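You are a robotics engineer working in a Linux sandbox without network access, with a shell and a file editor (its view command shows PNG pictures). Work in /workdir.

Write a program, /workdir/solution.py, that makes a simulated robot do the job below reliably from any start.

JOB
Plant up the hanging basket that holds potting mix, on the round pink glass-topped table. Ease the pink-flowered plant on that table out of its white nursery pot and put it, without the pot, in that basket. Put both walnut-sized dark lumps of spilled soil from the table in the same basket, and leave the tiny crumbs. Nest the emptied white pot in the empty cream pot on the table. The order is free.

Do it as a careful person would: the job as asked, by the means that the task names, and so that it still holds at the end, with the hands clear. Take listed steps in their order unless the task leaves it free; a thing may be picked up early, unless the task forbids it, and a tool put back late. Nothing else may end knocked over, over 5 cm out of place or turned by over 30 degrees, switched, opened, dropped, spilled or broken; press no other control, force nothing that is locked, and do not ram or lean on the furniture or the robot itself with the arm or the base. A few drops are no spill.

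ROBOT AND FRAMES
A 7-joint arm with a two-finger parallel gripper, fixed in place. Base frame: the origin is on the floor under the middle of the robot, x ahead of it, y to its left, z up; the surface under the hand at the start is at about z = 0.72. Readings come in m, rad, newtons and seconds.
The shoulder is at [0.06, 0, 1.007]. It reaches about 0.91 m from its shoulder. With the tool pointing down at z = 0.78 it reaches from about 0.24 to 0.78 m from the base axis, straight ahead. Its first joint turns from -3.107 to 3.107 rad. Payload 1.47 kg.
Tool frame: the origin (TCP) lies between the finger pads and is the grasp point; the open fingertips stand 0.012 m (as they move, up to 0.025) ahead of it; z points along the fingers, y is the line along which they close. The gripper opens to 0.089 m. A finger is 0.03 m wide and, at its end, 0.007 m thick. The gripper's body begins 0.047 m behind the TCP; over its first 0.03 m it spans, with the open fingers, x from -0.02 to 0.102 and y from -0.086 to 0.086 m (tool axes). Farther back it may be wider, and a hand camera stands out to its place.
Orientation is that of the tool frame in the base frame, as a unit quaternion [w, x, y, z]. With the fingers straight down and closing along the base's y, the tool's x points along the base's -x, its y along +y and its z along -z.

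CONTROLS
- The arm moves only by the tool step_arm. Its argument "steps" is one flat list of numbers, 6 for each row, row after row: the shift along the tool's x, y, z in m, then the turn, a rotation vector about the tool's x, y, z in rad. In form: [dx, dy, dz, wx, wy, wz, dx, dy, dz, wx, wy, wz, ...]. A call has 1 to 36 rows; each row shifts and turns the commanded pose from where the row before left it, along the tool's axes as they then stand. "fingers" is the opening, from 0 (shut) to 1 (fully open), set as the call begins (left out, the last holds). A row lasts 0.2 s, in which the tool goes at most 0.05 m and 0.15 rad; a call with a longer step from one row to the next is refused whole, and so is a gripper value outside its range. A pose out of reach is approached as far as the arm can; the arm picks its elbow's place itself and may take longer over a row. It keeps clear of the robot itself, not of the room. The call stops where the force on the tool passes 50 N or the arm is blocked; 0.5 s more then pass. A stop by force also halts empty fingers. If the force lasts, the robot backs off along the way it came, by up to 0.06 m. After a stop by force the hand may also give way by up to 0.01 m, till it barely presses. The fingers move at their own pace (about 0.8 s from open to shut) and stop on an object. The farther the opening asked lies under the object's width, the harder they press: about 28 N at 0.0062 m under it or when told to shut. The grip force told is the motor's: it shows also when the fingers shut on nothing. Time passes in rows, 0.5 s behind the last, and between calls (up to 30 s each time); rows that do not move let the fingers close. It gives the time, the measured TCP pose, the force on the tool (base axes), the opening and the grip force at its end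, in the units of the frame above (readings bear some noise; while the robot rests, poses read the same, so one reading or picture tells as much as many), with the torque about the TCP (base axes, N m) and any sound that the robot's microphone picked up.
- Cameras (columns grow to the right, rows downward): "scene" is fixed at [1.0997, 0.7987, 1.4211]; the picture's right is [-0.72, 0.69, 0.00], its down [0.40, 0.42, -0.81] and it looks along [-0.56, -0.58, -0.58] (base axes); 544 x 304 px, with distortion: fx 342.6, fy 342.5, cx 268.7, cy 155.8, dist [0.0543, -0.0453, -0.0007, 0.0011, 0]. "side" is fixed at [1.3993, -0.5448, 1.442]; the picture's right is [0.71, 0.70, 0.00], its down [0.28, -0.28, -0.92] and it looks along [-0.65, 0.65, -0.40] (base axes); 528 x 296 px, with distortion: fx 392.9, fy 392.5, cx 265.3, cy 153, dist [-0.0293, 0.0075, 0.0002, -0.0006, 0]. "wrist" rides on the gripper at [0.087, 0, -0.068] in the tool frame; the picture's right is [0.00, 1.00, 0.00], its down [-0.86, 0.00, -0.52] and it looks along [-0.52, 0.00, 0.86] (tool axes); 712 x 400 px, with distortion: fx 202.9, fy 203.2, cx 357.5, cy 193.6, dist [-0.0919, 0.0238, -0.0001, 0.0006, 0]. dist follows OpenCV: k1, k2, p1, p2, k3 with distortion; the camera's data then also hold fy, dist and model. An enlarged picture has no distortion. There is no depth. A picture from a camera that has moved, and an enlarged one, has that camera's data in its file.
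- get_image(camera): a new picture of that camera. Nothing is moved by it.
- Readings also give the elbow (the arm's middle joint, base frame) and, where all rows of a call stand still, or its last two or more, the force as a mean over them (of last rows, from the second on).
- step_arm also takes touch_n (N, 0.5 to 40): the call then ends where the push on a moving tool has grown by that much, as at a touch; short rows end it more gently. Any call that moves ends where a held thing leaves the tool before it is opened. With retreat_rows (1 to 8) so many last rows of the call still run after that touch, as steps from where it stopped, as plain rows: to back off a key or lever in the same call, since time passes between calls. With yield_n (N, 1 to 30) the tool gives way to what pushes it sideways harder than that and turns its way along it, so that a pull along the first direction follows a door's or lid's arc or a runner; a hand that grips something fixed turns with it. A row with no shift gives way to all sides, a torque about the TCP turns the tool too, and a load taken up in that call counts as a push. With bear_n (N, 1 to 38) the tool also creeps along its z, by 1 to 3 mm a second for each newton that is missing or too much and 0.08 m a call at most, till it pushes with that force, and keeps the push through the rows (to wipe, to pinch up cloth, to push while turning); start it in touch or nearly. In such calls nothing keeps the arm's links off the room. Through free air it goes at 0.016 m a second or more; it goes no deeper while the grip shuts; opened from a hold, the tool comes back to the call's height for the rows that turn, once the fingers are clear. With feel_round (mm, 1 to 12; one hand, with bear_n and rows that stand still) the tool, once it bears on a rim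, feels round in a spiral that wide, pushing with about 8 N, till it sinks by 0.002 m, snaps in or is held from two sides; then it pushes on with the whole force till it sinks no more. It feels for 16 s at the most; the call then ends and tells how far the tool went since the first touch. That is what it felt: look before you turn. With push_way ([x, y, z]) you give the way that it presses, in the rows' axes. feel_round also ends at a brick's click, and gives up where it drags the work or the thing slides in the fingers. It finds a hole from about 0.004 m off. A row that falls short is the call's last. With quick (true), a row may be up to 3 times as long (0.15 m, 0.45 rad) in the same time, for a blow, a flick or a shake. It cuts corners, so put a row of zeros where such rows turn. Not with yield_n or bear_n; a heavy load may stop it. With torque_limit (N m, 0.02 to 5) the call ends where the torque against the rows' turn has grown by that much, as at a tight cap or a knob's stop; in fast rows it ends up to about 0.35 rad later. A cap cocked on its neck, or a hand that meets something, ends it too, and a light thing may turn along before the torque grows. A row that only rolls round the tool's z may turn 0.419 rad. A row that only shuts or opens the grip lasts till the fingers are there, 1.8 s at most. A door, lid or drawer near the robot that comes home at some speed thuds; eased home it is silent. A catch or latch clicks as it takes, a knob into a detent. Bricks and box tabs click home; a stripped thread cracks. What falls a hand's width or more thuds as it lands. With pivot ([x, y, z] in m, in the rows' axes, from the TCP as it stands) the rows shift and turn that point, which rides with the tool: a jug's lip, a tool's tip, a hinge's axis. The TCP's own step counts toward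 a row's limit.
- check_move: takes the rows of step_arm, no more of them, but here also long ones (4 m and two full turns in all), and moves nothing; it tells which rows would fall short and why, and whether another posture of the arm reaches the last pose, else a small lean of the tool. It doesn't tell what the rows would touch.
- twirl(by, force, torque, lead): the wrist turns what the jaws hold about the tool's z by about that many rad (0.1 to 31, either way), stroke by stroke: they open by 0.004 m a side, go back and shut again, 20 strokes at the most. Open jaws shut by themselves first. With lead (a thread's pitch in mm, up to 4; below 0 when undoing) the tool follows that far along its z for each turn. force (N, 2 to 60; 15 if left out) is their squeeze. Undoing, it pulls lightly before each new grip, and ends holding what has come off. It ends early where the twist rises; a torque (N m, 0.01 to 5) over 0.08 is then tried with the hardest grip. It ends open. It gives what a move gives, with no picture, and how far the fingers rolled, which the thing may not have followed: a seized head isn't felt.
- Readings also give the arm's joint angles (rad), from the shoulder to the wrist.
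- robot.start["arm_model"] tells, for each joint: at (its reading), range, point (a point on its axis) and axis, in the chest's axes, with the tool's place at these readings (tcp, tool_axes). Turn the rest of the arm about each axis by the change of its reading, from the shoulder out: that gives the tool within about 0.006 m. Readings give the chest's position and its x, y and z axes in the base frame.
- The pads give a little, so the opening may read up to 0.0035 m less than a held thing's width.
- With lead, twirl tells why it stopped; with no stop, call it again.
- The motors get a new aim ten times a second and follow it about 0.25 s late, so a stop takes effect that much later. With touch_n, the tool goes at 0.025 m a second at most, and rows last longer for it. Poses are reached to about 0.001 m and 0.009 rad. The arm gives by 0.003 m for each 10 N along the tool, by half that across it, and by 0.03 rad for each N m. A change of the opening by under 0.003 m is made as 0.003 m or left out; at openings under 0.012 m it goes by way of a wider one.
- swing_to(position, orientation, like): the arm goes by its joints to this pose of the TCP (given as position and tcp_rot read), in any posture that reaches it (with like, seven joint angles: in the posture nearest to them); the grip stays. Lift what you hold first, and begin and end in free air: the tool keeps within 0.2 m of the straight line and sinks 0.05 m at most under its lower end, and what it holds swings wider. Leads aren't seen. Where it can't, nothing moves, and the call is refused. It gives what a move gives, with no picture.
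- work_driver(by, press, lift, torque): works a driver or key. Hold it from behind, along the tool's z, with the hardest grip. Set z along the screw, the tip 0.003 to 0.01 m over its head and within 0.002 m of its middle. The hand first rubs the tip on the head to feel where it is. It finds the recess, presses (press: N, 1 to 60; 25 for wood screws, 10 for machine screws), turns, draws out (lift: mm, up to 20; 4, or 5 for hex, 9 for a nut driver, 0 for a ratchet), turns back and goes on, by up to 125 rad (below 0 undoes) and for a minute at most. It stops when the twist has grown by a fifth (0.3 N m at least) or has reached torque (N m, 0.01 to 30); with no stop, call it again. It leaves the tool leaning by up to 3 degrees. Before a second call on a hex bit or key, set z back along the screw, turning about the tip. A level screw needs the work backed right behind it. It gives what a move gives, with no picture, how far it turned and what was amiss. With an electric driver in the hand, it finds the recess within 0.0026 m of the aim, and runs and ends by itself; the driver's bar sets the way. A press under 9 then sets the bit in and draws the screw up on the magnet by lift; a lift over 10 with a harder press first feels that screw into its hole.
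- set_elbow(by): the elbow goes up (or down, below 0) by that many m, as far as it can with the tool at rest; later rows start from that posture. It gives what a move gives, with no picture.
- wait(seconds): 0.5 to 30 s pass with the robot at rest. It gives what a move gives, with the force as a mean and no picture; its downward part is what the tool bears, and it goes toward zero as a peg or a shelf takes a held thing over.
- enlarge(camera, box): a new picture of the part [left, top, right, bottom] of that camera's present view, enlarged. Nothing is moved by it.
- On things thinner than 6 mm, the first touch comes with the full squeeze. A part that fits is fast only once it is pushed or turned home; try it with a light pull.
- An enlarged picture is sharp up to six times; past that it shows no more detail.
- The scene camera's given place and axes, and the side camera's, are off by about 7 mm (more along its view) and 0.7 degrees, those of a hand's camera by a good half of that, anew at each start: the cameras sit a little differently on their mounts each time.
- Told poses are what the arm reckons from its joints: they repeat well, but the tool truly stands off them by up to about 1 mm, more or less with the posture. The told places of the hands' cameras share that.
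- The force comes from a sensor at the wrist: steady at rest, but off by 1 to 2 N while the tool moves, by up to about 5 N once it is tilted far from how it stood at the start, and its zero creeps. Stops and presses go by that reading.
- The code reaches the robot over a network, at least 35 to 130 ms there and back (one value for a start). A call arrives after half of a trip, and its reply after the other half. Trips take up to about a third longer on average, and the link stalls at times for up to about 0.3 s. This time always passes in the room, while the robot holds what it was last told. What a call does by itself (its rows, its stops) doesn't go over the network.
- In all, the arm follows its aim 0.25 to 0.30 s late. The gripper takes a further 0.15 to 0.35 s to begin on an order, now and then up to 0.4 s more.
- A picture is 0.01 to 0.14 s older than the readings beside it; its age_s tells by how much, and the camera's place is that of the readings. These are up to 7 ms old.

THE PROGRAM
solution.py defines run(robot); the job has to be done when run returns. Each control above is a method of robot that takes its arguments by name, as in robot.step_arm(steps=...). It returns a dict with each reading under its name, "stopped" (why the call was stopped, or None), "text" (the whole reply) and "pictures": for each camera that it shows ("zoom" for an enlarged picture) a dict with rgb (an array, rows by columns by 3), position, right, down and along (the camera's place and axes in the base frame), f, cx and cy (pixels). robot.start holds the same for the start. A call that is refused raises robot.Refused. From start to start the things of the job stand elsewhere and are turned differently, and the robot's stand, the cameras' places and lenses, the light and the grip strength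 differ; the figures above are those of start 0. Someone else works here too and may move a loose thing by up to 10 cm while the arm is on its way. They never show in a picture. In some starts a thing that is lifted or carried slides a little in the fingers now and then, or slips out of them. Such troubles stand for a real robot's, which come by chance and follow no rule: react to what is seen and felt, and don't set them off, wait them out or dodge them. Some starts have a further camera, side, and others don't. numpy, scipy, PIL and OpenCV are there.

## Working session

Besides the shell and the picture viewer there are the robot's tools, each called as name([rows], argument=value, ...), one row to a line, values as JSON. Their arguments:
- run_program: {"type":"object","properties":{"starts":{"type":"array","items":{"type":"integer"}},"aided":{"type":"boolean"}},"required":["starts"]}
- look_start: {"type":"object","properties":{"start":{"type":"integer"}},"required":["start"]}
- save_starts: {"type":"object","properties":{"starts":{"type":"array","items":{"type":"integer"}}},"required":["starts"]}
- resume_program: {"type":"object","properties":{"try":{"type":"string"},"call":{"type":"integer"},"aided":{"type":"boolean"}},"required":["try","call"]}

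Start 0 reads:
time_s: 0.0
position: [0.3382, 0.4131, 1.116]
tcp_rot: [0.0, -0.001, 1.0, -0.001]
ft_force: [0.0, 0.0, 0.0]
wrist_torque: [0.0, 0.0, 0.0]
grip_width: 0.0887
finger_force: 0.1
joint angles: [0.976, 0.087, 0.003, 1.51, -0.002, 1.546, -2.164]
elbow: [0.1038, 0.0648, 1.2939]
chest position: [-0.0001, -0.0, 1.0069]
chest axes: [[1.0, 0.0004, 0.0], [-0.0004, 1.0, 0.0], [0.0, 0.0, 1.0]]
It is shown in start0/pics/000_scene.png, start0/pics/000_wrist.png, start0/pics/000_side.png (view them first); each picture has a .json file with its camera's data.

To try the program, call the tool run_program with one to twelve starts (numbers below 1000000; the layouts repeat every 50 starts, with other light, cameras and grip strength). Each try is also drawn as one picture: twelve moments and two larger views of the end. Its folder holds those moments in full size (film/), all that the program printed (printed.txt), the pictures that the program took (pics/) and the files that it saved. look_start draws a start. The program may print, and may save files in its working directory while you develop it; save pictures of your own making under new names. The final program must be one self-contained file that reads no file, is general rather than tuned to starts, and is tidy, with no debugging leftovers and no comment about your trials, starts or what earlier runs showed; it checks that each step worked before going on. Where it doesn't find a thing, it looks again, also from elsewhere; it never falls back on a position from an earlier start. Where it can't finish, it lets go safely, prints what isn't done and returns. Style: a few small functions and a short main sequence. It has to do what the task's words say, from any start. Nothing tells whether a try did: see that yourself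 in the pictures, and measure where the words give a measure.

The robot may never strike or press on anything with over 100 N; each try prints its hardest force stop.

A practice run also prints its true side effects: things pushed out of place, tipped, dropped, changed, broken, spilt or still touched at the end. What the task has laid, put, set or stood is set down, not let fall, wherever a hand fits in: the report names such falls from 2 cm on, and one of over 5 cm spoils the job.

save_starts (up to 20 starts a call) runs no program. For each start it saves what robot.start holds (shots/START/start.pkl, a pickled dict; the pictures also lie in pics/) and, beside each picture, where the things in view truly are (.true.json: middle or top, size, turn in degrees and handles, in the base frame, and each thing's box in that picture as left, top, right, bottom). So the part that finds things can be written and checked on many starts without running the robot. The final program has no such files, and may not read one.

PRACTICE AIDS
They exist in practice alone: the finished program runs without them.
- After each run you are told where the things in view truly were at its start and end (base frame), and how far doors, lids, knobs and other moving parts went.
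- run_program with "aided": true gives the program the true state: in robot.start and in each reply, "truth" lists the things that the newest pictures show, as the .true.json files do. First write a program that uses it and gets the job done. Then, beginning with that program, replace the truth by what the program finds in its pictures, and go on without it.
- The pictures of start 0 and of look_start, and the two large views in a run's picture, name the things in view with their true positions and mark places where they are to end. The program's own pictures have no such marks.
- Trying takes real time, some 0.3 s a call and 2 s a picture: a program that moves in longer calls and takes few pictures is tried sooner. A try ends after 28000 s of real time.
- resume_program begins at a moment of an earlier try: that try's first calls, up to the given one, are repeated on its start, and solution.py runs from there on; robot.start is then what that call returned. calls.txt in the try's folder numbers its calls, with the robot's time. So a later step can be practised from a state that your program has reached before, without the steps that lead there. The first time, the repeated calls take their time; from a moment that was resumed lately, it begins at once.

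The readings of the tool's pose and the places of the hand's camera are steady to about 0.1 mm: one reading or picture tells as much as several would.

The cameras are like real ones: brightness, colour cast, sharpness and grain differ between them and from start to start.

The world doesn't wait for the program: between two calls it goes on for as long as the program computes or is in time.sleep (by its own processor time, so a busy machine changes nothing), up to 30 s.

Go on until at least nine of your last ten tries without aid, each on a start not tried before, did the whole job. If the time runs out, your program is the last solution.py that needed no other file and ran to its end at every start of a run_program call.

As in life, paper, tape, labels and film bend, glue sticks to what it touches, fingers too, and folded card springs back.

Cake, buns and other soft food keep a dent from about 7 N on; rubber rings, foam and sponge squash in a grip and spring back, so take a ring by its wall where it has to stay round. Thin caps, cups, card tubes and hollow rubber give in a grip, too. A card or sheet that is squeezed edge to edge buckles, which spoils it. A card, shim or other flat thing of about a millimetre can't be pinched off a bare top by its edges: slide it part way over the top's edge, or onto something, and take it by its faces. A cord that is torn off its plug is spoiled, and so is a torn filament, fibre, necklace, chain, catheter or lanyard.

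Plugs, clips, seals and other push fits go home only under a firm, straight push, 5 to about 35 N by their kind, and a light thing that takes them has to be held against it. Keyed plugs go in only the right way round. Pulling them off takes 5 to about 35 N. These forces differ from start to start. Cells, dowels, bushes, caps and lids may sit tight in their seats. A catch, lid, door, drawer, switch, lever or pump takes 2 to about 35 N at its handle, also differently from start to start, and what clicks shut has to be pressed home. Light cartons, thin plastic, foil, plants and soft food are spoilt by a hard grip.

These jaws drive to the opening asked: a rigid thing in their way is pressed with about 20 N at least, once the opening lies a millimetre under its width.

```bash
cd /workdir; ls -laR . | head -50; cat start0/pics/*.json; nproc; python3 -V
```

```text
.:
total 16
drwxr-xr-x  4 agent agent 4096 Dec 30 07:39 .
drwxr-xr-x 22 root  root  4096 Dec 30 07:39 ..
drwxr-xr-x  2 agent agent 4096 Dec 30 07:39 pics
drwxr-xr-x  3 agent agent 4096 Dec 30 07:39 start0

./pics:
total 8
drwxr-xr-x 2 agent agent 4096 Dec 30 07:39 .
drwxr-xr-x 4 agent agent 4096 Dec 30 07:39 ..

./start0:
total 12
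drwxr-xr-x 3 agent agent 4096 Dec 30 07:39 .
drwxr-xr-x 4 agent agent 4096 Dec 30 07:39 ..
drwxr-xr-x 2 agent agent 4096 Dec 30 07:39 pics

./start0/pics:
total 1188
drwxr-xr-x 2 agent agent   4096 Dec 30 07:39 .
drwxr-xr-x 3 agent agent   4096 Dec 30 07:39 ..
-rw-r--r-- 1 agent agent    274 Jan  1  1970 000_scene.json
-rw-r--r-- 1 agent agent 346345 Jan  1  1970 000_scene.png
-rw-r--r-- 1 agent agent    275 Jan  1  1970 000_side.json
-rw-r--r-- 1 agent agent 311837 Jan  1  1970 000_side.png
-rw-r--r-- 1 agent agent    274 Jan  1  1970 000_wrist.json
-rw-r--r-- 1 agent agent 529161 Jan  1  1970 000_wrist.png
{"position": [1.0997, 0.7987, 1.4211], "right": [-0.72, 0.694, 0.0], "down": [0.4047, 0.4198, -0.8124], "along": [-0.5638, -0.5849, -0.5831], "f": 342.6, "cx": 268.7, "cy": 155.8, "fy": 342.5, "dist": [0.0543, -0.0453, -0.0007, 0.0011, 0], "model": "radial", "age_s": 0.109}{"position": [1.3993, -0.5448, 1.442], "right": [0.7105, 0.7037, 0.0], "down": [0.2814, -0.2841, -0.9166], "along": [-0.645, 0.6513, -0.3999], "f": 392.9, "cx": 265.3, "cy": 153.0, "fy": 392.5, "dist": [-0.0293, 0.0075, 0.0002, -0.0006, 0], "model": "radial", "age_s": 0.076}{"position": [0.2522, 0.4128, 1.1842], "right": [-0.0025, 1.0, 0.0001], "down": [0.8554, 0.0021, 0.5179], "along": [0.5179, 0.0014, -0.8554], "f": 202.9, "cx": 357.5, "cy": 193.6, "fy": 203.2, "dist": [-0.0919, 0.0238, -0.0001, 0.0006, 0], "model": "radial", "age_s": 0.031}2
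Python 3.13.15
```

View /workdir/start0/pics/000_scene.png

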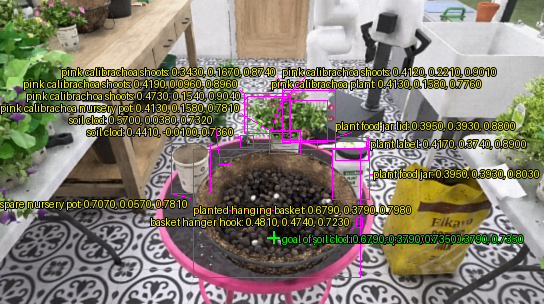

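View /workdir/start0/pics/000_wrist.png

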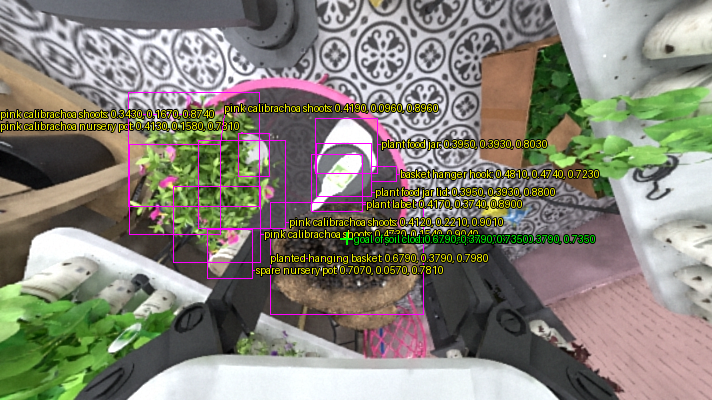

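View /workdir/start0/pics/000_side.png

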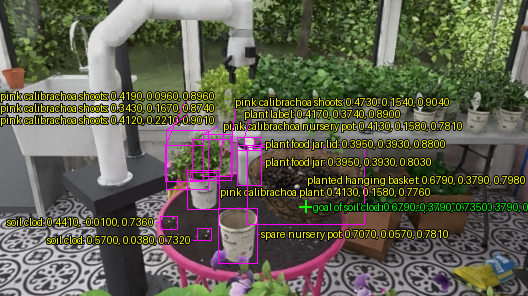

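save_starts(starts=[0,1,2,3,4,5,6,7,8,9,10,11,12,13,14,15,16,17,18,19])

```text
shots/0: start.pkl, pics/000_scene.true.json, pics/000_wrist.true.json, pics/000_side.true.json
shots/1: start.pkl, pics/000_scene.true.json, pics/000_wrist.true.json, pics/000_side.true.json
shots/2: start.pkl, pics/000_scene.true.json, pics/000_wrist.true.json, pics/000_side.true.json
shots/3: start.pkl, pics/000_scene.true.json, pics/000_wrist.true.json, pics/000_side.true.json
shots/4: start.pkl, pics/000_scene.true.json, pics/000_wrist.true.json, pics/000_side.true.json
shots/5: start.pkl, pics/000_scene.true.json, pics/000_wrist.true.json, pics/000_side.true.json
shots/6: start.pkl, pics/000_scene.true.json, pics/000_wrist.true.json, pics/000_side.true.json
shots/7: start.pkl, pics/000_scene.true.json, pics/000_wrist.true.json, pics/000_side.true.json
shots/8: start.pkl, pics/000_scene.true.json, pics/000_wrist.true.json, pics/000_side.true.json
shots/9: start.pkl, pics/000_scene.true.json, pics/000_wrist.true.json, pics/000_side.true.json
shots/10: start.pkl, pics/000_scene.true.json, pics/000_wrist.true.json, pics/000_side.true.json
shots/11: start.pkl, pics/000_scene.true.json, pics/000_wrist.true.json, pics/000_side.true.json
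shots/12: start.pkl, pics/000_scene.true.json, pics/000_wrist.true.json, pics/000_side.true.json
shots/13: start.pkl, pics/000_scene.true.json, pics/000_wrist.true.json, pics/000_side.true.json
shots/14: start.pkl, pics/000_scene.true.json, pics/000_wrist.true.json, pics/000_side.true.json
shots/15: start.pkl, pics/000_scene.true.json, pics/000_wrist.true.json, pics/000_side.true.json
shots/16: start.pkl, pics/000_scene.true.json, pics/000_wrist.true.json, pics/000_side.true.json
shots/17: start.pkl, pics/000_scene.true.json, pics/000_wrist.true.json, pics/000_side.true.json
shots/18: start.pkl, pics/000_scene.true.json, pics/000_wrist.true.json, pics/000_side.true.json
shots/19: start.pkl, pics/000_scene.true.json, pics/000_wrist.true.json, pics/000_side.true.json
```

```bash
cd /workdir; ls shots/0/pics; cat shots/0/pics/000_scene.true.json; echo; python3 -c "
import pickle
s=pickle.load(open('shots/0/start.pkl','rb'))
for k,v in s.items():
    if k=='pictures':
        for c,p in v.items(): print(c,{a:(b if a!='rgb' else b.shape) for a,b in p.items()})
    else: print(k,v)
"; pip list 2>/dev/null
```

```text
000_scene.json
000_scene.png
000_scene.true.json
000_side.json
000_side.png
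000_side.true.json
000_wrist.json
000_wrist.png
000_wrist.true.json
{"time_s": 0.0, "things": [{"name": "pink calibrachoa plant", "centre": [0.413, 0.158, 0.776], "size": [0.091, 0.091, 0.105], "yaw": -45.0, "tilt": 0, "foot_top_z": [0.724, 0.829], "box": [271, 131, 297, 139]}, {"name": "planted hanging basket", "centre": [0.679, 0.379, 0.798], "size": [0.382, 0.372, 0.155], "yaw": -35.0, "tilt": 0, "foot_top_z": [0.72, 0.875], "box": [193, 149, 360, 277]}, {"name": "soil clod", "centre": [0.441, -0.01, 0.736], "size": [0.049, 0.04, 0.032], "yaw": 29.0, "tilt": 0, "foot_top_z": [0.72, 0.752], "box": [240, 135, 253, 147]}, {"name": "soil clod", "centre": [0.57, 0.038, 0.732], "size": [0.041, 0.039, 0.025], "yaw": -29.0, "tilt": 0, "foot_top_z": [0.72, 0.745], "box": [219, 157, 231, 164]}, {"name": "pink calibrachoa nursery pot", "centre": [0.413, 0.158, 0.781], "size": [0.107, 0.107, 0.122], "yaw": -165.0, "tilt": 0, "foot_top_z": [0.72, 0.842], "box": [269, 130, 300, 153]}, {"name": "spare nursery pot", "centre": [0.707, 0.057, 0.781], "size": [0.107, 0.107, 0.122], "yaw": -45.0, "tilt": 0, "foot_top_z": [0.72, 0.842], "box": [171, 143, 210, 193]}, {"name": "plant label", "centre": [0.417, 0.374, 0.89], "size": [0.036, 0.001, 0.135], "yaw": 51.0, "tilt": 90, "foot_top_z": [0.889, 0.89], "box": [317, 141, 366, 149]}, {"name": "plant food jar lid", "centre": [0.395, 0.393, 0.88], "size": [0.086, 0.086, 0.019], "yaw": -39.0, "tilt": 0, "foot_top_z": [0.87, 0.889], "box": [335, 137, 368, 160]}, {"name": "pink calibrachoa shoots", "centre": [0.412, 0.221, 0.901], "moves": "turns", "axis": [-1.0, 0.0, 0.0], "pivot": [0.413, 0.168, 0.829], "now": 0.2, "shut_open": [0.0, -50.0], "box": [282, 100, 327, 142]}, {"name": "plant food jar", "centre": [0.395, 0.393, 0.803], "size": [0.089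, 0.089, 0.166], "yaw": -39.0, "tilt": 0, "foot_top_z": [0.72, 0.886], "box": [332, 148, 369, 199]}, {"name": "pink calibrachoa shoots", "centre": [0.343, 0.167, 0.874], "moves": "turns", "axis": [0.0, -1.0, 0.0], "pivot": [0.403, 0.158, 0.829], "now": 0.2, "shut_open": [0.0, -50.0], "box": [282, 90, 335, 140]}, {"name": "pink calibrachoa shoots", "centre": [0.473, 0.154, 0.904], "moves": "turns", "axis": [0.0, 1.0, 0.0], "pivot": [0.423, 0.158, 0.829], "now": 0.1, "shut_open": [0.0, -50.0], "box": [247, 96, 290, 143]}, {"name": "pink calibrachoa shoots", "centre": [0.419, 0.096, 0.896], "moves": "turns", "axis": [1.0, 0.0, 0.0], "pivot": [0.413, 0.148, 0.829], "now": 0.1, "shut_open": [0.0, -50.0], "box": [244, 93, 289, 133]}, {"name": "basket hanger hook", "centre": [0.481, 0.474, 0.723], "size": [0.045, 0.076, 0.008], "yaw": 15.0, "tilt": 0, "foot_top_z": [0.719, 0.727], "box": [356, 217, 362, 227]}]}
stopped None
text time_s: 0.0
position: [0.3382, 0.4131, 1.116]
tcp_rot: [0.0, -0.001, 1.0, -0.001]
ft_force: [0.0, 0.0, 0.0]
wrist_torque: [0.0, 0.0, 0.0]
grip_width: 0.0887
finger_force: 0.1
joint angles: [0.976, 0.087, 0.003, 1.51, -0.002, 1.546, -2.164]
elbow: [0.1038, 0.0648, 1.2939]
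chest position: [-0.0001, -0.0, 1.0069]
chest axes: [[1.0, 0.0004, 0.0], [-0.0004, 1.0, 0.0], [0.0, 0.0, 1.0]]
time_s 0.0
position [0.3382, 0.4131, 1.116]
tcp_rot [0.0, -0.001, 1.0, -0.001]
ft_force [0.0, 0.0, 0.0]
wrist_torque [0.0, 0.0, 0.0]
grip_width 0.0887
finger_force 0.1
joint angles [0.976, 0.087, 0.003, 1.51, -0.002, 1.546, -2.164]
elbow [0.1038, 0.0648, 1.2939]
chest position [-0.0001, -0.0, 1.0069]
chest axes [[1.0, 0.0004, 0.0], [-0.0004, 1.0, 0.0], [0.0, 0.0, 1.0]]
scene {'position': array([1.0997, 0.7987, 1.4211]), 'right': array([-0.72 ,  0.694,  0.   ]), 'down': array([ 0.4047,  0.4198, -0.8124]), 'along': array([-0.5638, -0.5849, -0.5831]), 'f': 342.6, 'cx': 268.7, 'cy': 155.8, 'fy': 342.5, 'dist': array([ 0.0543, -0.0453, -0.0007,  0.0011,  0.    ]), 'model': 'radial', 'age_s': 0.109, 'rgb': (304, 544, 3)}
wrist {'position': array([0.2522, 0.4128, 1.1842]), 'right': array([-2.5e-03,  1.0e+00,  1.0e-04]), 'down': array([0.8554, 0.0021, 0.5179]), 'along': array([ 0.5179,  0.0014, -0.8554]), 'f': 202.9, 'cx': 357.5, 'cy': 193.6, 'fy': 203.2, 'dist': array([-0.0919,  0.0238, -0.0001,  0.0006,  0.    ]), 'model': 'radial', 'age_s': 0.031, 'rgb': (400, 712, 3)}
side {'position': array([ 1.3993, -0.5448,  1.442 ]), 'right': array([0.7105, 0.7037, 0.    ]), 'down': array([ 0.2814, -0.2841, -0.9166]), 'along': array([-0.645 ,  0.6513, -0.3999]), 'f': 392.9, 'cx': 265.3, 'cy': 153.0, 'fy': 392.5, 'dist': array([-0.0293,  0.0075,  0.0002, -0.0006,  0.    ]), 'model': 'radial', 'age_s': 0.076, 'rgb': (296, 528, 3)}
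arm_model {'at': [0.97564, 0.08762, 0.00279, 1.50901, -0.00105, 1.54601, -2.16386], 'range': [[-3.05433, 3.05433], [-2.02458, 2.05949], [-3.05433, 3.05433], [-0.05236, 3.15905], [-3.05433, 3.05433], [-1.65806, 3.10669], [-3.05433, 3.05433]], 'point': [[0.06, 0.0, 0.0], [0.06, 0.0, 0.0], [0.0744, 0.0212, 0.2919], [0.1036, 0.0646, 0.2873], [0.2959, 0.3503, 0.3559], [0.2959, 0.3503, 0.3559], [0.3383, 0.4132, 0.2589]], 'axis': [[0.0, 0.0, 1.0], [-0.8281, 0.5606, 0.0], [0.049, 0.0724, 0.9962], [-0.8296, 0.5583, 0.0002], [0.5582, 0.8293, -0.0258], [-0.8296, 0.5583, -0.0008], [0.0002, -0.0012, -1.0]], 'slides': [False, False, False, False, False, False, False], 'tcp': [0.3383, 0.413, 0.1091], 'tool_axes': [[-1.0, -0.0006, -0.0002], [-0.0006, 1.0, -0.0012], [0.0002, -0.0012, -1.0]]}
```

save_starts(starts=[20,21,22,23,24,25,26,27,28,29,30,31,32,33,34,35,36,37,38,39])

```text
shots/20: start.pkl, pics/000_scene.true.json, pics/000_wrist.true.json, pics/000_side.true.json
shots/21: start.pkl, pics/000_scene.true.json, pics/000_wrist.true.json, pics/000_side.true.json
shots/22: start.pkl, pics/000_scene.true.json, pics/000_wrist.true.json, pics/000_side.true.json
shots/23: start.pkl, pics/000_scene.true.json, pics/000_wrist.true.json, pics/000_side.true.json
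shots/24: start.pkl, pics/000_scene.true.json, pics/000_wrist.true.json, pics/000_side.true.json
shots/25: start.pkl, pics/000_scene.true.json, pics/000_wrist.true.json, pics/000_side.true.json
shots/26: start.pkl, pics/000_scene.true.json, pics/000_wrist.true.json, pics/000_side.true.json
shots/27: start.pkl, pics/000_scene.true.json, pics/000_wrist.true.json, pics/000_side.true.json
shots/28: start.pkl, pics/000_scene.true.json, pics/000_wrist.true.json, pics/000_side.true.json
shots/29: start.pkl, pics/000_scene.true.json, pics/000_wrist.true.json, pics/000_side.true.json
shots/30: start.pkl, pics/000_scene.true.json, pics/000_wrist.true.json, pics/000_side.true.json
shots/31: start.pkl, pics/000_scene.true.json, pics/000_wrist.true.json, pics/000_side.true.json
shots/32: start.pkl, pics/000_scene.true.json, pics/000_wrist.true.json, pics/000_side.true.json
shots/33: start.pkl, pics/000_scene.true.json, pics/000_wrist.true.json, pics/000_side.true.json
shots/34: start.pkl, pics/000_scene.true.json, pics/000_wrist.true.json, pics/000_side.true.json
shots/35: start.pkl, pics/000_scene.true.json, pics/000_wrist.true.json, pics/000_side.true.json
shots/36: start.pkl, pics/000_scene.true.json, pics/000_wrist.true.json, pics/000_side.true.json
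shots/37: start.pkl, pics/000_scene.true.json, pics/000_wrist.true.json, pics/000_side.true.json
shots/38: start.pkl, pics/000_scene.true.json, pics/000_wrist.true.json, pics/000_side.true.json
shots/39: start.pkl, pics/000_scene.true.json, pics/000_wrist.true.json, pics/000_side.true.json
```

save_starts(starts=[40,41,42,43,44,45,46,47,48,49])

```text
shots/40: start.pkl, pics/000_scene.true.json, pics/000_wrist.true.json, pics/000_side.true.json
shots/41: start.pkl, pics/000_scene.true.json, pics/000_wrist.true.json, pics/000_side.true.json
shots/42: start.pkl, pics/000_scene.true.json, pics/000_wrist.true.json, pics/000_side.true.json
shots/43: start.pkl, pics/000_scene.true.json, pics/000_wrist.true.json, pics/000_side.true.json
shots/44: start.pkl, pics/000_scene.true.json, pics/000_wrist.true.json, pics/000_side.true.json
shots/45: start.pkl, pics/000_scene.true.json, pics/000_wrist.true.json, pics/000_side.true.json
shots/46: start.pkl, pics/000_scene.true.json, pics/000_wrist.true.json, pics/000_side.true.json
shots/47: start.pkl, pics/000_scene.true.json, pics/000_wrist.true.json, pics/000_side.true.json
shots/48: start.pkl, pics/000_scene.true.json, pics/000_wrist.true.json, pics/000_side.true.json
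shots/49: start.pkl, pics/000_scene.true.json, pics/000_wrist.true.json, pics/000_side.true.json
```

View /workdir/v/a.png

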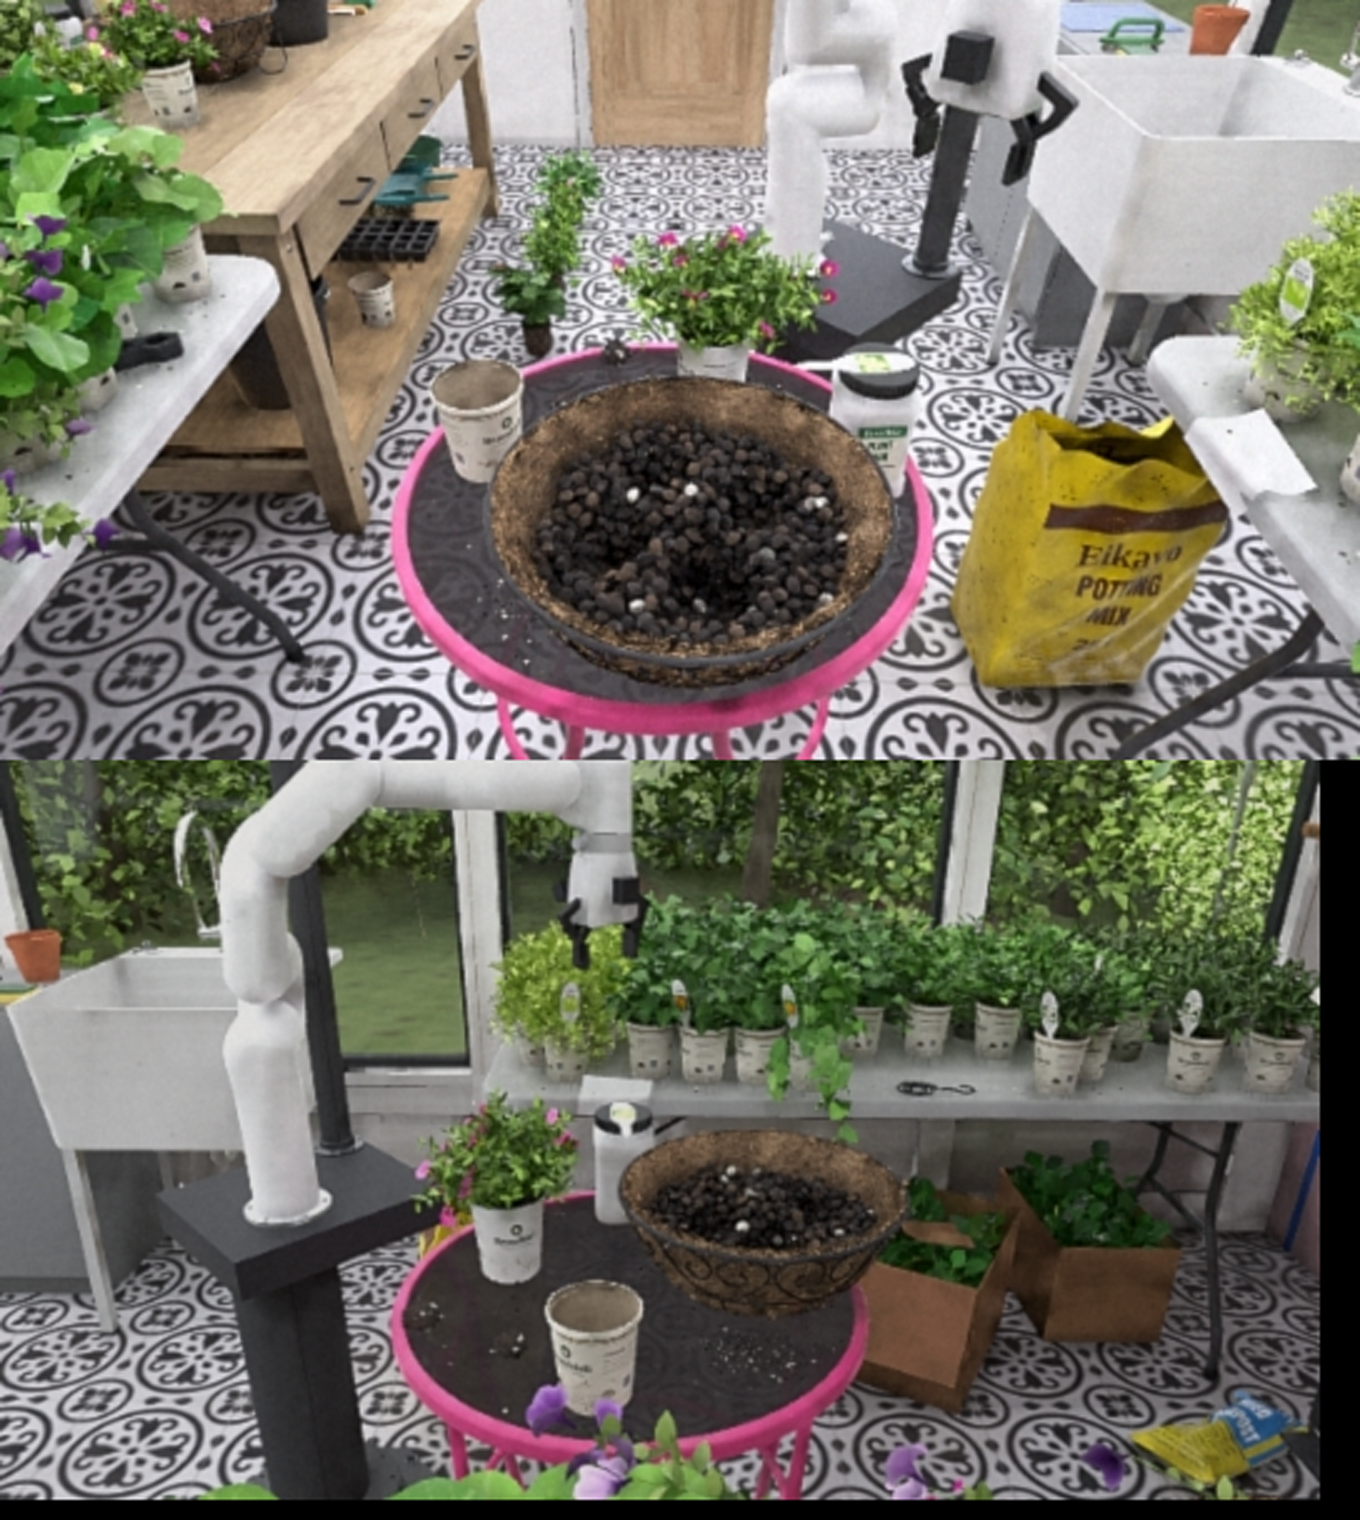

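View /workdir/v/b.png

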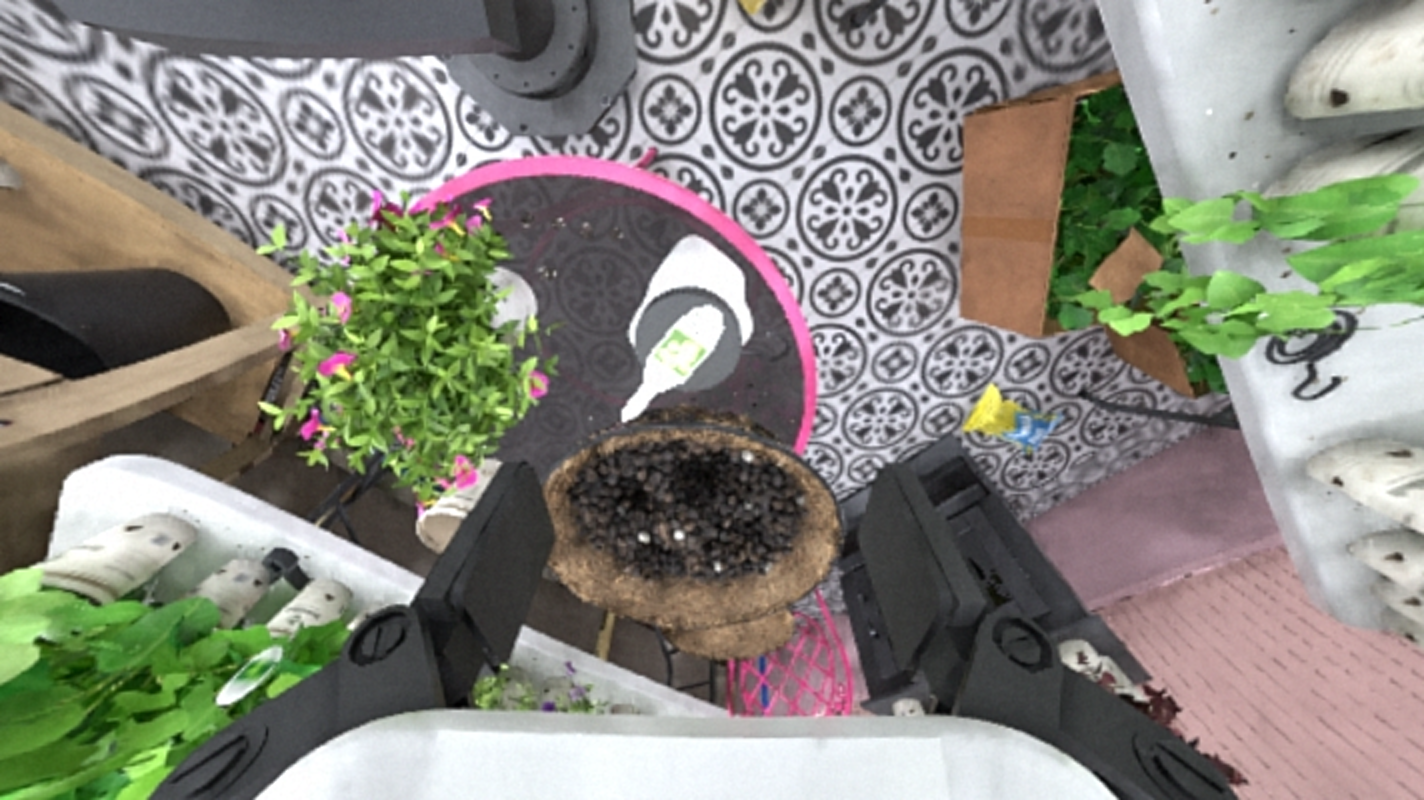

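```bash
cd /workdir; python3 -c "
from tools import *
sheet([start(s)['pictures']['scene']['rgb'] for s in range(1,13)],3,'v/a.png',1)
sheet([start(s)['pictures']['wrist']['rgb'] for s in (2,3,6,12,37,41)],2,'v/b.png',1.2)
for s in (1,2,37,11):
  for t in truth(s): print(s,{k:v for k,v in t.items() if k!='box'})
for s in range(0,50,3):
  print(s,{c:(p['rgb'].shape,p['f']) for c,p in start(s)['pictures'].items()}, start(s)['tcp_rot'])
"
```

```text
1 {'name': 'pink calibrachoa plant', 'centre': [0.378, 0.264, 0.776], 'size': [0.091, 0.091, 0.105], 'yaw': -45.0, 'tilt': 0, 'foot_top_z': [0.724, 0.829]}
1 {'name': 'planted hanging basket', 'centre': [0.643, 0.485, 0.798], 'size': [0.382, 0.372, 0.155], 'yaw': -35.0, 'tilt': 0, 'foot_top_z': [0.72, 0.875]}
1 {'name': 'soil clod', 'centre': [0.48, 0.066, 0.736], 'size': [0.049, 0.04, 0.032], 'yaw': -14.0, 'tilt': 2, 'foot_top_z': [0.719, 0.753]}
1 {'name': 'soil clod', 'centre': [0.504, 0.161, 0.732], 'size': [0.041, 0.039, 0.025], 'yaw': -119.0, 'tilt': 0, 'foot_top_z': [0.72, 0.745]}
1 {'name': 'pink calibrachoa nursery pot', 'centre': [0.378, 0.264, 0.781], 'size': [0.107, 0.107, 0.122], 'yaw': -165.0, 'tilt': 0, 'foot_top_z': [0.72, 0.842]}
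1 {'name': 'spare nursery pot', 'centre': [0.672, 0.163, 0.781], 'size': [0.107, 0.107, 0.122], 'yaw': -45.0, 'tilt': 0, 'foot_top_z': [0.72, 0.842]}
1 {'name': 'pink calibrachoa shoots', 'centre': [0.438, 0.26, 0.904], 'moves': 'turns', 'axis': [0.0, 1.0, 0.0], 'pivot': [0.388, 0.264, 0.829], 'now': 0.1, 'shut_open': [0.0, -50.0]}
1 {'name': 'pink calibrachoa shoots', 'centre': [0.376, 0.327, 0.901], 'moves': 'turns', 'axis': [-1.0, 0.0, 0.0], 'pivot': [0.378, 0.274, 0.829], 'now': 0.2, 'shut_open': [0.0, -50.0]}
1 {'name': 'pink calibrachoa shoots', 'centre': [0.383, 0.202, 0.896], 'moves': 'turns', 'axis': [1.0, 0.0, 0.0], 'pivot': [0.378, 0.254, 0.829], 'now': 0.1, 'shut_open': [0.0, -50.0]}
1 {'name': 'pink calibrachoa shoots', 'centre': [0.307, 0.273, 0.874], 'moves': 'turns', 'axis': [0.0, -1.0, 0.0], 'pivot': [0.368, 0.264, 0.829], 'now': 0.2, 'shut_open': [0.0, -50.0]}
1 {'name': 'plant label', 'centre': [0.382, 0.48, 0.89], 'size': [0.036, 0.001, 0.135], 'yaw': 51.0, 'tilt': 90, 'foot_top_z': [0.889, 0.89]}
1 {'name': 'plant food jar lid', 'centre': [0.36, 0.499, 0.88], 'size': [0.086, 0.086, 0.019], 'yaw': -39.0, 'tilt': 0, 'foot_top_z': [0.87, 0.889]}
1 {'name': 'plant food jar', 'centre': [0.36, 0.499, 0.803], 'size': [0.089, 0.089, 0.166], 'yaw': -39.0, 'tilt': 0, 'foot_top_z': [0.72, 0.886]}
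2 {'name': 'pink calibrachoa plant', 'centre': [0.413, 0.158, 0.776], 'size': [0.091, 0.091, 0.105], 'yaw': -45.0, 'tilt': 0, 'foot_top_z': [0.724, 0.829]}
2 {'name': 'planted hanging basket', 'centre': [0.679, 0.379, 0.798], 'size': [0.382, 0.372, 0.155], 'yaw': -35.0, 'tilt': 0, 'foot_top_z': [0.72, 0.875]}
2 {'name': 'soil clod', 'centre': [0.689, 0.007, 0.736], 'size': [0.049, 0.04, 0.032], 'yaw': 60.0, 'tilt': 0, 'foot_top_z': [0.72, 0.752]}
2 {'name': 'soil clod', 'centre': [0.577, -0.034, 0.732], 'size': [0.041, 0.039, 0.025], 'yaw': 152.0, 'tilt': 0, 'foot_top_z': [0.72, 0.745]}
2 {'name': 'pink calibrachoa nursery pot', 'centre': [0.413, 0.158, 0.781], 'size': [0.107, 0.107, 0.122], 'yaw': -165.0, 'tilt': 0, 'foot_top_z': [0.72, 0.842]}
2 {'name': 'spare nursery pot', 'centre': [0.559, 0.088, 0.781], 'size': [0.107, 0.107, 0.122], 'yaw': 139.0, 'tilt': 0, 'foot_top_z': [0.72, 0.842]}
2 {'name': 'pink calibrachoa shoots', 'centre': [0.419, 0.096, 0.896], 'moves': 'turns', 'axis': [1.0, 0.0, 0.0], 'pivot': [0.413, 0.148, 0.829], 'now': 0.1, 'shut_open': [0.0, -50.0]}
2 {'name': 'pink calibrachoa shoots', 'centre': [0.473, 0.154, 0.904], 'moves': 'turns', 'axis': [0.0, 1.0, 0.0], 'pivot': [0.423, 0.158, 0.829], 'now': 0.1, 'shut_open': [0.0, -50.0]}
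2 {'name': 'pink calibrachoa shoots', 'centre': [0.343, 0.167, 0.874], 'moves': 'turns', 'axis': [0.0, -1.0, 0.0], 'pivot': [0.403, 0.158, 0.829], 'now': 0.2, 'shut_open': [0.0, -50.0]}
2 {'name': 'pink calibrachoa shoots', 'centre': [0.412, 0.221, 0.901], 'moves': 'turns', 'axis': [-1.0, 0.0, 0.0], 'pivot': [0.413, 0.168, 0.829], 'now': 0.2, 'shut_open': [0.0, -50.0]}
37 {'name': 'planted hanging basket', 'centre': [0.312, 0.698, 0.798], 'size': [0.382, 0.372, 0.155], 'yaw': 10.0, 'tilt': 0, 'foot_top_z': [0.72, 0.875]}
37 {'name': 'soil clod', 'centre': [0.501, 0.286, 0.738], 'size': [0.049, 0.04, 0.032], 'yaw': -172.0, 'tilt': 5, 'foot_top_z': [0.719, 0.756]}
37 {'name': 'soil clod', 'centre': [0.5, 0.398, 0.732], 'size': [0.041, 0.039, 0.025], 'yaw': -9.0, 'tilt': 0, 'foot_top_z': [0.72, 0.745]}
37 {'name': 'pink calibrachoa nursery pot', 'centre': [0.281, 0.354, 0.781], 'size': [0.107, 0.107, 0.122], 'yaw': -120.0, 'tilt': 0, 'foot_top_z': [0.72, 0.842]}
37 {'name': 'spare nursery pot', 'centre': [0.56, 0.49, 0.781], 'size': [0.107, 0.107, 0.122], 'yaw': 0.0, 'tilt': 0, 'foot_top_z': [0.72, 0.842]}
37 {'name': 'plant label', 'centre': [0.131, 0.509, 0.89], 'size': [0.036, 0.001, 0.135], 'yaw': 96.0, 'tilt': 90, 'foot_top_z': [0.889, 0.89]}
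37 {'name': 'plant food jar lid', 'centre': [0.102, 0.507, 0.88], 'size': [0.086, 0.086, 0.019], 'yaw': 6.0, 'tilt': 0, 'foot_top_z': [0.87, 0.889]}
37 {'name': 'pink calibrachoa shoots', 'centre': [0.235, 0.397, 0.901], 'moves': 'turns', 'axis': [-0.71, -0.71, 0.0], 'pivot': [0.274, 0.361, 0.829], 'now': 0.2, 'shut_open': [0.0, -50.0]}
37 {'name': 'pink calibrachoa shoots', 'centre': [0.326, 0.394, 0.904], 'moves': 'turns', 'axis': [-0.71, 0.71, 0.0], 'pivot': [0.288, 0.361, 0.829], 'now': 0.1, 'shut_open': [0.0, -50.0]}
37 {'name': 'pink calibrachoa shoots', 'centre': [0.225, 0.31, 0.874], 'moves': 'turns', 'axis': [0.71, -0.71, 0.0], 'pivot': [0.274, 0.347, 0.829], 'now': 0.2, 'shut_open': [0.0, -50.0]}
37 {'name': 'pink calibrachoa shoots', 'centre': [0.328, 0.314, 0.896], 'moves': 'turns', 'axis': [0.71, 0.71, 0.0], 'pivot': [0.288, 0.347, 0.829], 'now': 0.1, 'shut_open': [0.0, -50.0]}
37 {'name': 'plant food jar', 'centre': [0.102, 0.507, 0.803], 'size': [0.089, 0.089, 0.166], 'yaw': 6.0, 'tilt': 0, 'foot_top_z': [0.72, 0.886]}
11 {'name': 'pink calibrachoa plant', 'centre': [0.342, 0.228, 0.776], 'size': [0.091, 0.091, 0.105], 'yaw': -45.0, 'tilt': 0, 'foot_top_z': [0.724, 0.829]}
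11 {'name': 'planted hanging basket', 'centre': [0.608, 0.45, 0.798], 'size': [0.382, 0.372, 0.155], 'yaw': -35.0, 'tilt': 0, 'foot_top_z': [0.72, 0.875]}
11 {'name': 'soil clod', 'centre': [0.459, 0.085, 0.736], 'size': [0.049, 0.04, 0.032], 'yaw': 162.0, 'tilt': 0, 'foot_top_z': [0.72, 0.752]}
11 {'name': 'soil clod', 'centre': [0.479, 0.194, 0.732], 'size': [0.041, 0.039, 0.025], 'yaw': -178.0, 'tilt': 0, 'foot_top_z': [0.72, 0.745]}
11 {'name': 'pink calibrachoa nursery pot', 'centre': [0.342, 0.229, 0.781], 'size': [0.107, 0.107, 0.122], 'yaw': -165.0, 'tilt': 0, 'foot_top_z': [0.72, 0.842]}
11 {'name': 'spare nursery pot', 'centre': [0.636, 0.128, 0.781], 'size': [0.107, 0.107, 0.122], 'yaw': -45.0, 'tilt': 0, 'foot_top_z': [0.72, 0.842]}
11 {'name': 'plant label', 'centre': [0.346, 0.444, 0.89], 'size': [0.036, 0.001, 0.135], 'yaw': 51.0, 'tilt': 90, 'foot_top_z': [0.889, 0.89]}
11 {'name': 'plant food jar lid', 'centre': [0.324, 0.464, 0.88], 'size': [0.086, 0.086, 0.019], 'yaw': -39.0, 'tilt': 0, 'foot_top_z': [0.87, 0.889]}
11 {'name': 'pink calibrachoa shoots', 'centre': [0.341, 0.292, 0.901], 'moves': 'turns', 'axis': [-1.0, 0.0, 0.0], 'pivot': [0.342, 0.238, 0.829], 'now': 0.2, 'shut_open': [0.0, -50.0]}
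11 {'name': 'pink calibrachoa shoots', 'centre': [0.403, 0.225, 0.904], 'moves': 'turns', 'axis': [0.0, 1.0, 0.0], 'pivot': [0.352, 0.228, 0.829], 'now': 0.1, 'shut_open': [0.0, -50.0]}
11 {'name': 'pink calibrachoa shoots', 'centre': [0.272, 0.237, 0.874], 'moves': 'turns', 'axis': [0.0, -1.0, 0.0], 'pivot': [0.332, 0.228, 0.829], 'now': 0.2, 'shut_open': [0.0, -50.0]}
11 {'name': 'pink calibrachoa shoots', 'centre': [0.348, 0.167, 0.896], 'moves': 'turns', 'axis': [1.0, 0.0, 0.0], 'pivot': [0.342, 0.218, 0.829], 'now': 0.1, 'shut_open': [0.0, -50.0]}
11 {'name': 'plant food jar', 'centre': [0.324, 0.464, 0.803], 'size': [0.089, 0.089, 0.166], 'yaw': -39.0, 'tilt': 0, 'foot_top_z': [0.72, 0.886]}
11 {'name': 'basket hanger cord', 'centre': [0.427, 0.462, 0.723], 'corners': [[0.463, 0.466, 0.723], [0.42, 0.505, 0.723], [0.396, 0.452, 0.723], [0.44, 0.426, 0.723]], 'top_z': 0.723}
11 {'name': 'basket hanger hook', 'centre': [0.41, 0.545, 0.723], 'size': [0.045, 0.076, 0.008], 'yaw': 15.0, 'tilt': 0, 'foot_top_z': [0.719, 0.727]}
0 {'scene': ((304, 544, 3), 342.6), 'wrist': ((400, 712, 3), 202.9), 'side': ((296, 528, 3), 392.9)} [0.0, -0.001, 1.0, -0.001]
3 {'scene': ((304, 544, 3), 410.4), 'wrist': ((400, 712, 3), 202.9), 'side': ((296, 528, 3), 392.9)} [0.0, -0.001, 1.0, 0.0]
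6 {'scene': ((304, 544, 3), 410.4), 'wrist': ((400, 712, 3), 202.9), 'side': ((296, 528, 3), 392.9)} [0.0, 0.001, 1.0, 0.001]
9 {'scene': ((304, 544, 3), 390.9), 'wrist': ((400, 712, 3), 202.9), 'side': ((296, 528, 3), 392.9)} [0.0, -0.002, 1.0, 0.0]
12 {'scene': ((304, 544, 3), 315.8), 'wrist': ((400, 712, 3), 202.9), 'side': ((296, 528, 3), 359.0)} [-0.002, 0.0, 1.0, 0.0]
15 {'scene': ((304, 544, 3), 410.4), 'wrist': ((400, 712, 3), 202.9), 'side': ((296, 528, 3), 347.1)} [0.0, 0.0, 1.0, 0.0]
18 {'scene': ((304, 544, 3), 410.4), 'wrist': ((400, 712, 3), 202.9), 'side': ((296, 528, 3), 392.9)} [0.0, 0.0, 1.0, 0.0]
21 {'scene': ((304, 544, 3), 410.4), 'wrist': ((400, 712, 3), 202.9), 'side': ((296, 528, 3), 352.0)} [0.0, 0.0, 1.0, 0.001]
24 {'scene': ((304, 544, 3), 410.4), 'wrist': ((400, 712, 3), 202.9), 'side': ((296, 528, 3), 375.1)} [0.001, -0.001, 1.0, 0.001]
27 {'scene': ((304, 544, 3), 410.4), 'wrist': ((400, 712, 3), 202.9), 'side': ((296, 528, 3), 343.9)} [0.0, -0.001, 1.0, 0.0]
30 {'scene': ((304, 544, 3), 410.4), 'wrist': ((400, 712, 3), 202.9), 'side': ((296, 528, 3), 320.7)} [0.0, -0.001, 1.0, 0.0]
33 {'scene': ((304, 544, 3), 410.4), 'wrist': ((400, 712, 3), 202.9), 'side': ((296, 528, 3), 335.1)} [0.0, -0.001, 1.0, 0.0]
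36 {'scene': ((304, 544, 3), 287.8), 'wrist': ((400, 712, 3), 202.9), 'side': ((296, 528, 3), 380.8)} [0.0, 0.0, 1.0, -0.001]
39 {'scene': ((304, 544, 3), 259.1), 'wrist': ((400, 712, 3), 202.9), 'side': ((296, 528, 3), 392.9)} [0.0, -0.001, 1.0, 0.0]
42 {'scene': ((304, 544, 3), 410.4), 'wrist': ((400, 712, 3), 202.9), 'side': ((296, 528, 3), 346.6)} [0.001, 0.0, 1.0, 0.0]
45 {'scene': ((304, 544, 3), 410.4), 'wrist': ((400, 712, 3), 202.9), 'side': ((296, 528, 3), 364.6)} [0.0, 0.0, 1.0, 0.0]
48 {'scene': ((304, 544, 3), 410.4), 'wrist': ((400, 712, 3), 202.9), 'side': ((296, 528, 3), 351.6)} [0.0, -0.001, 1.0, 0.0]
```

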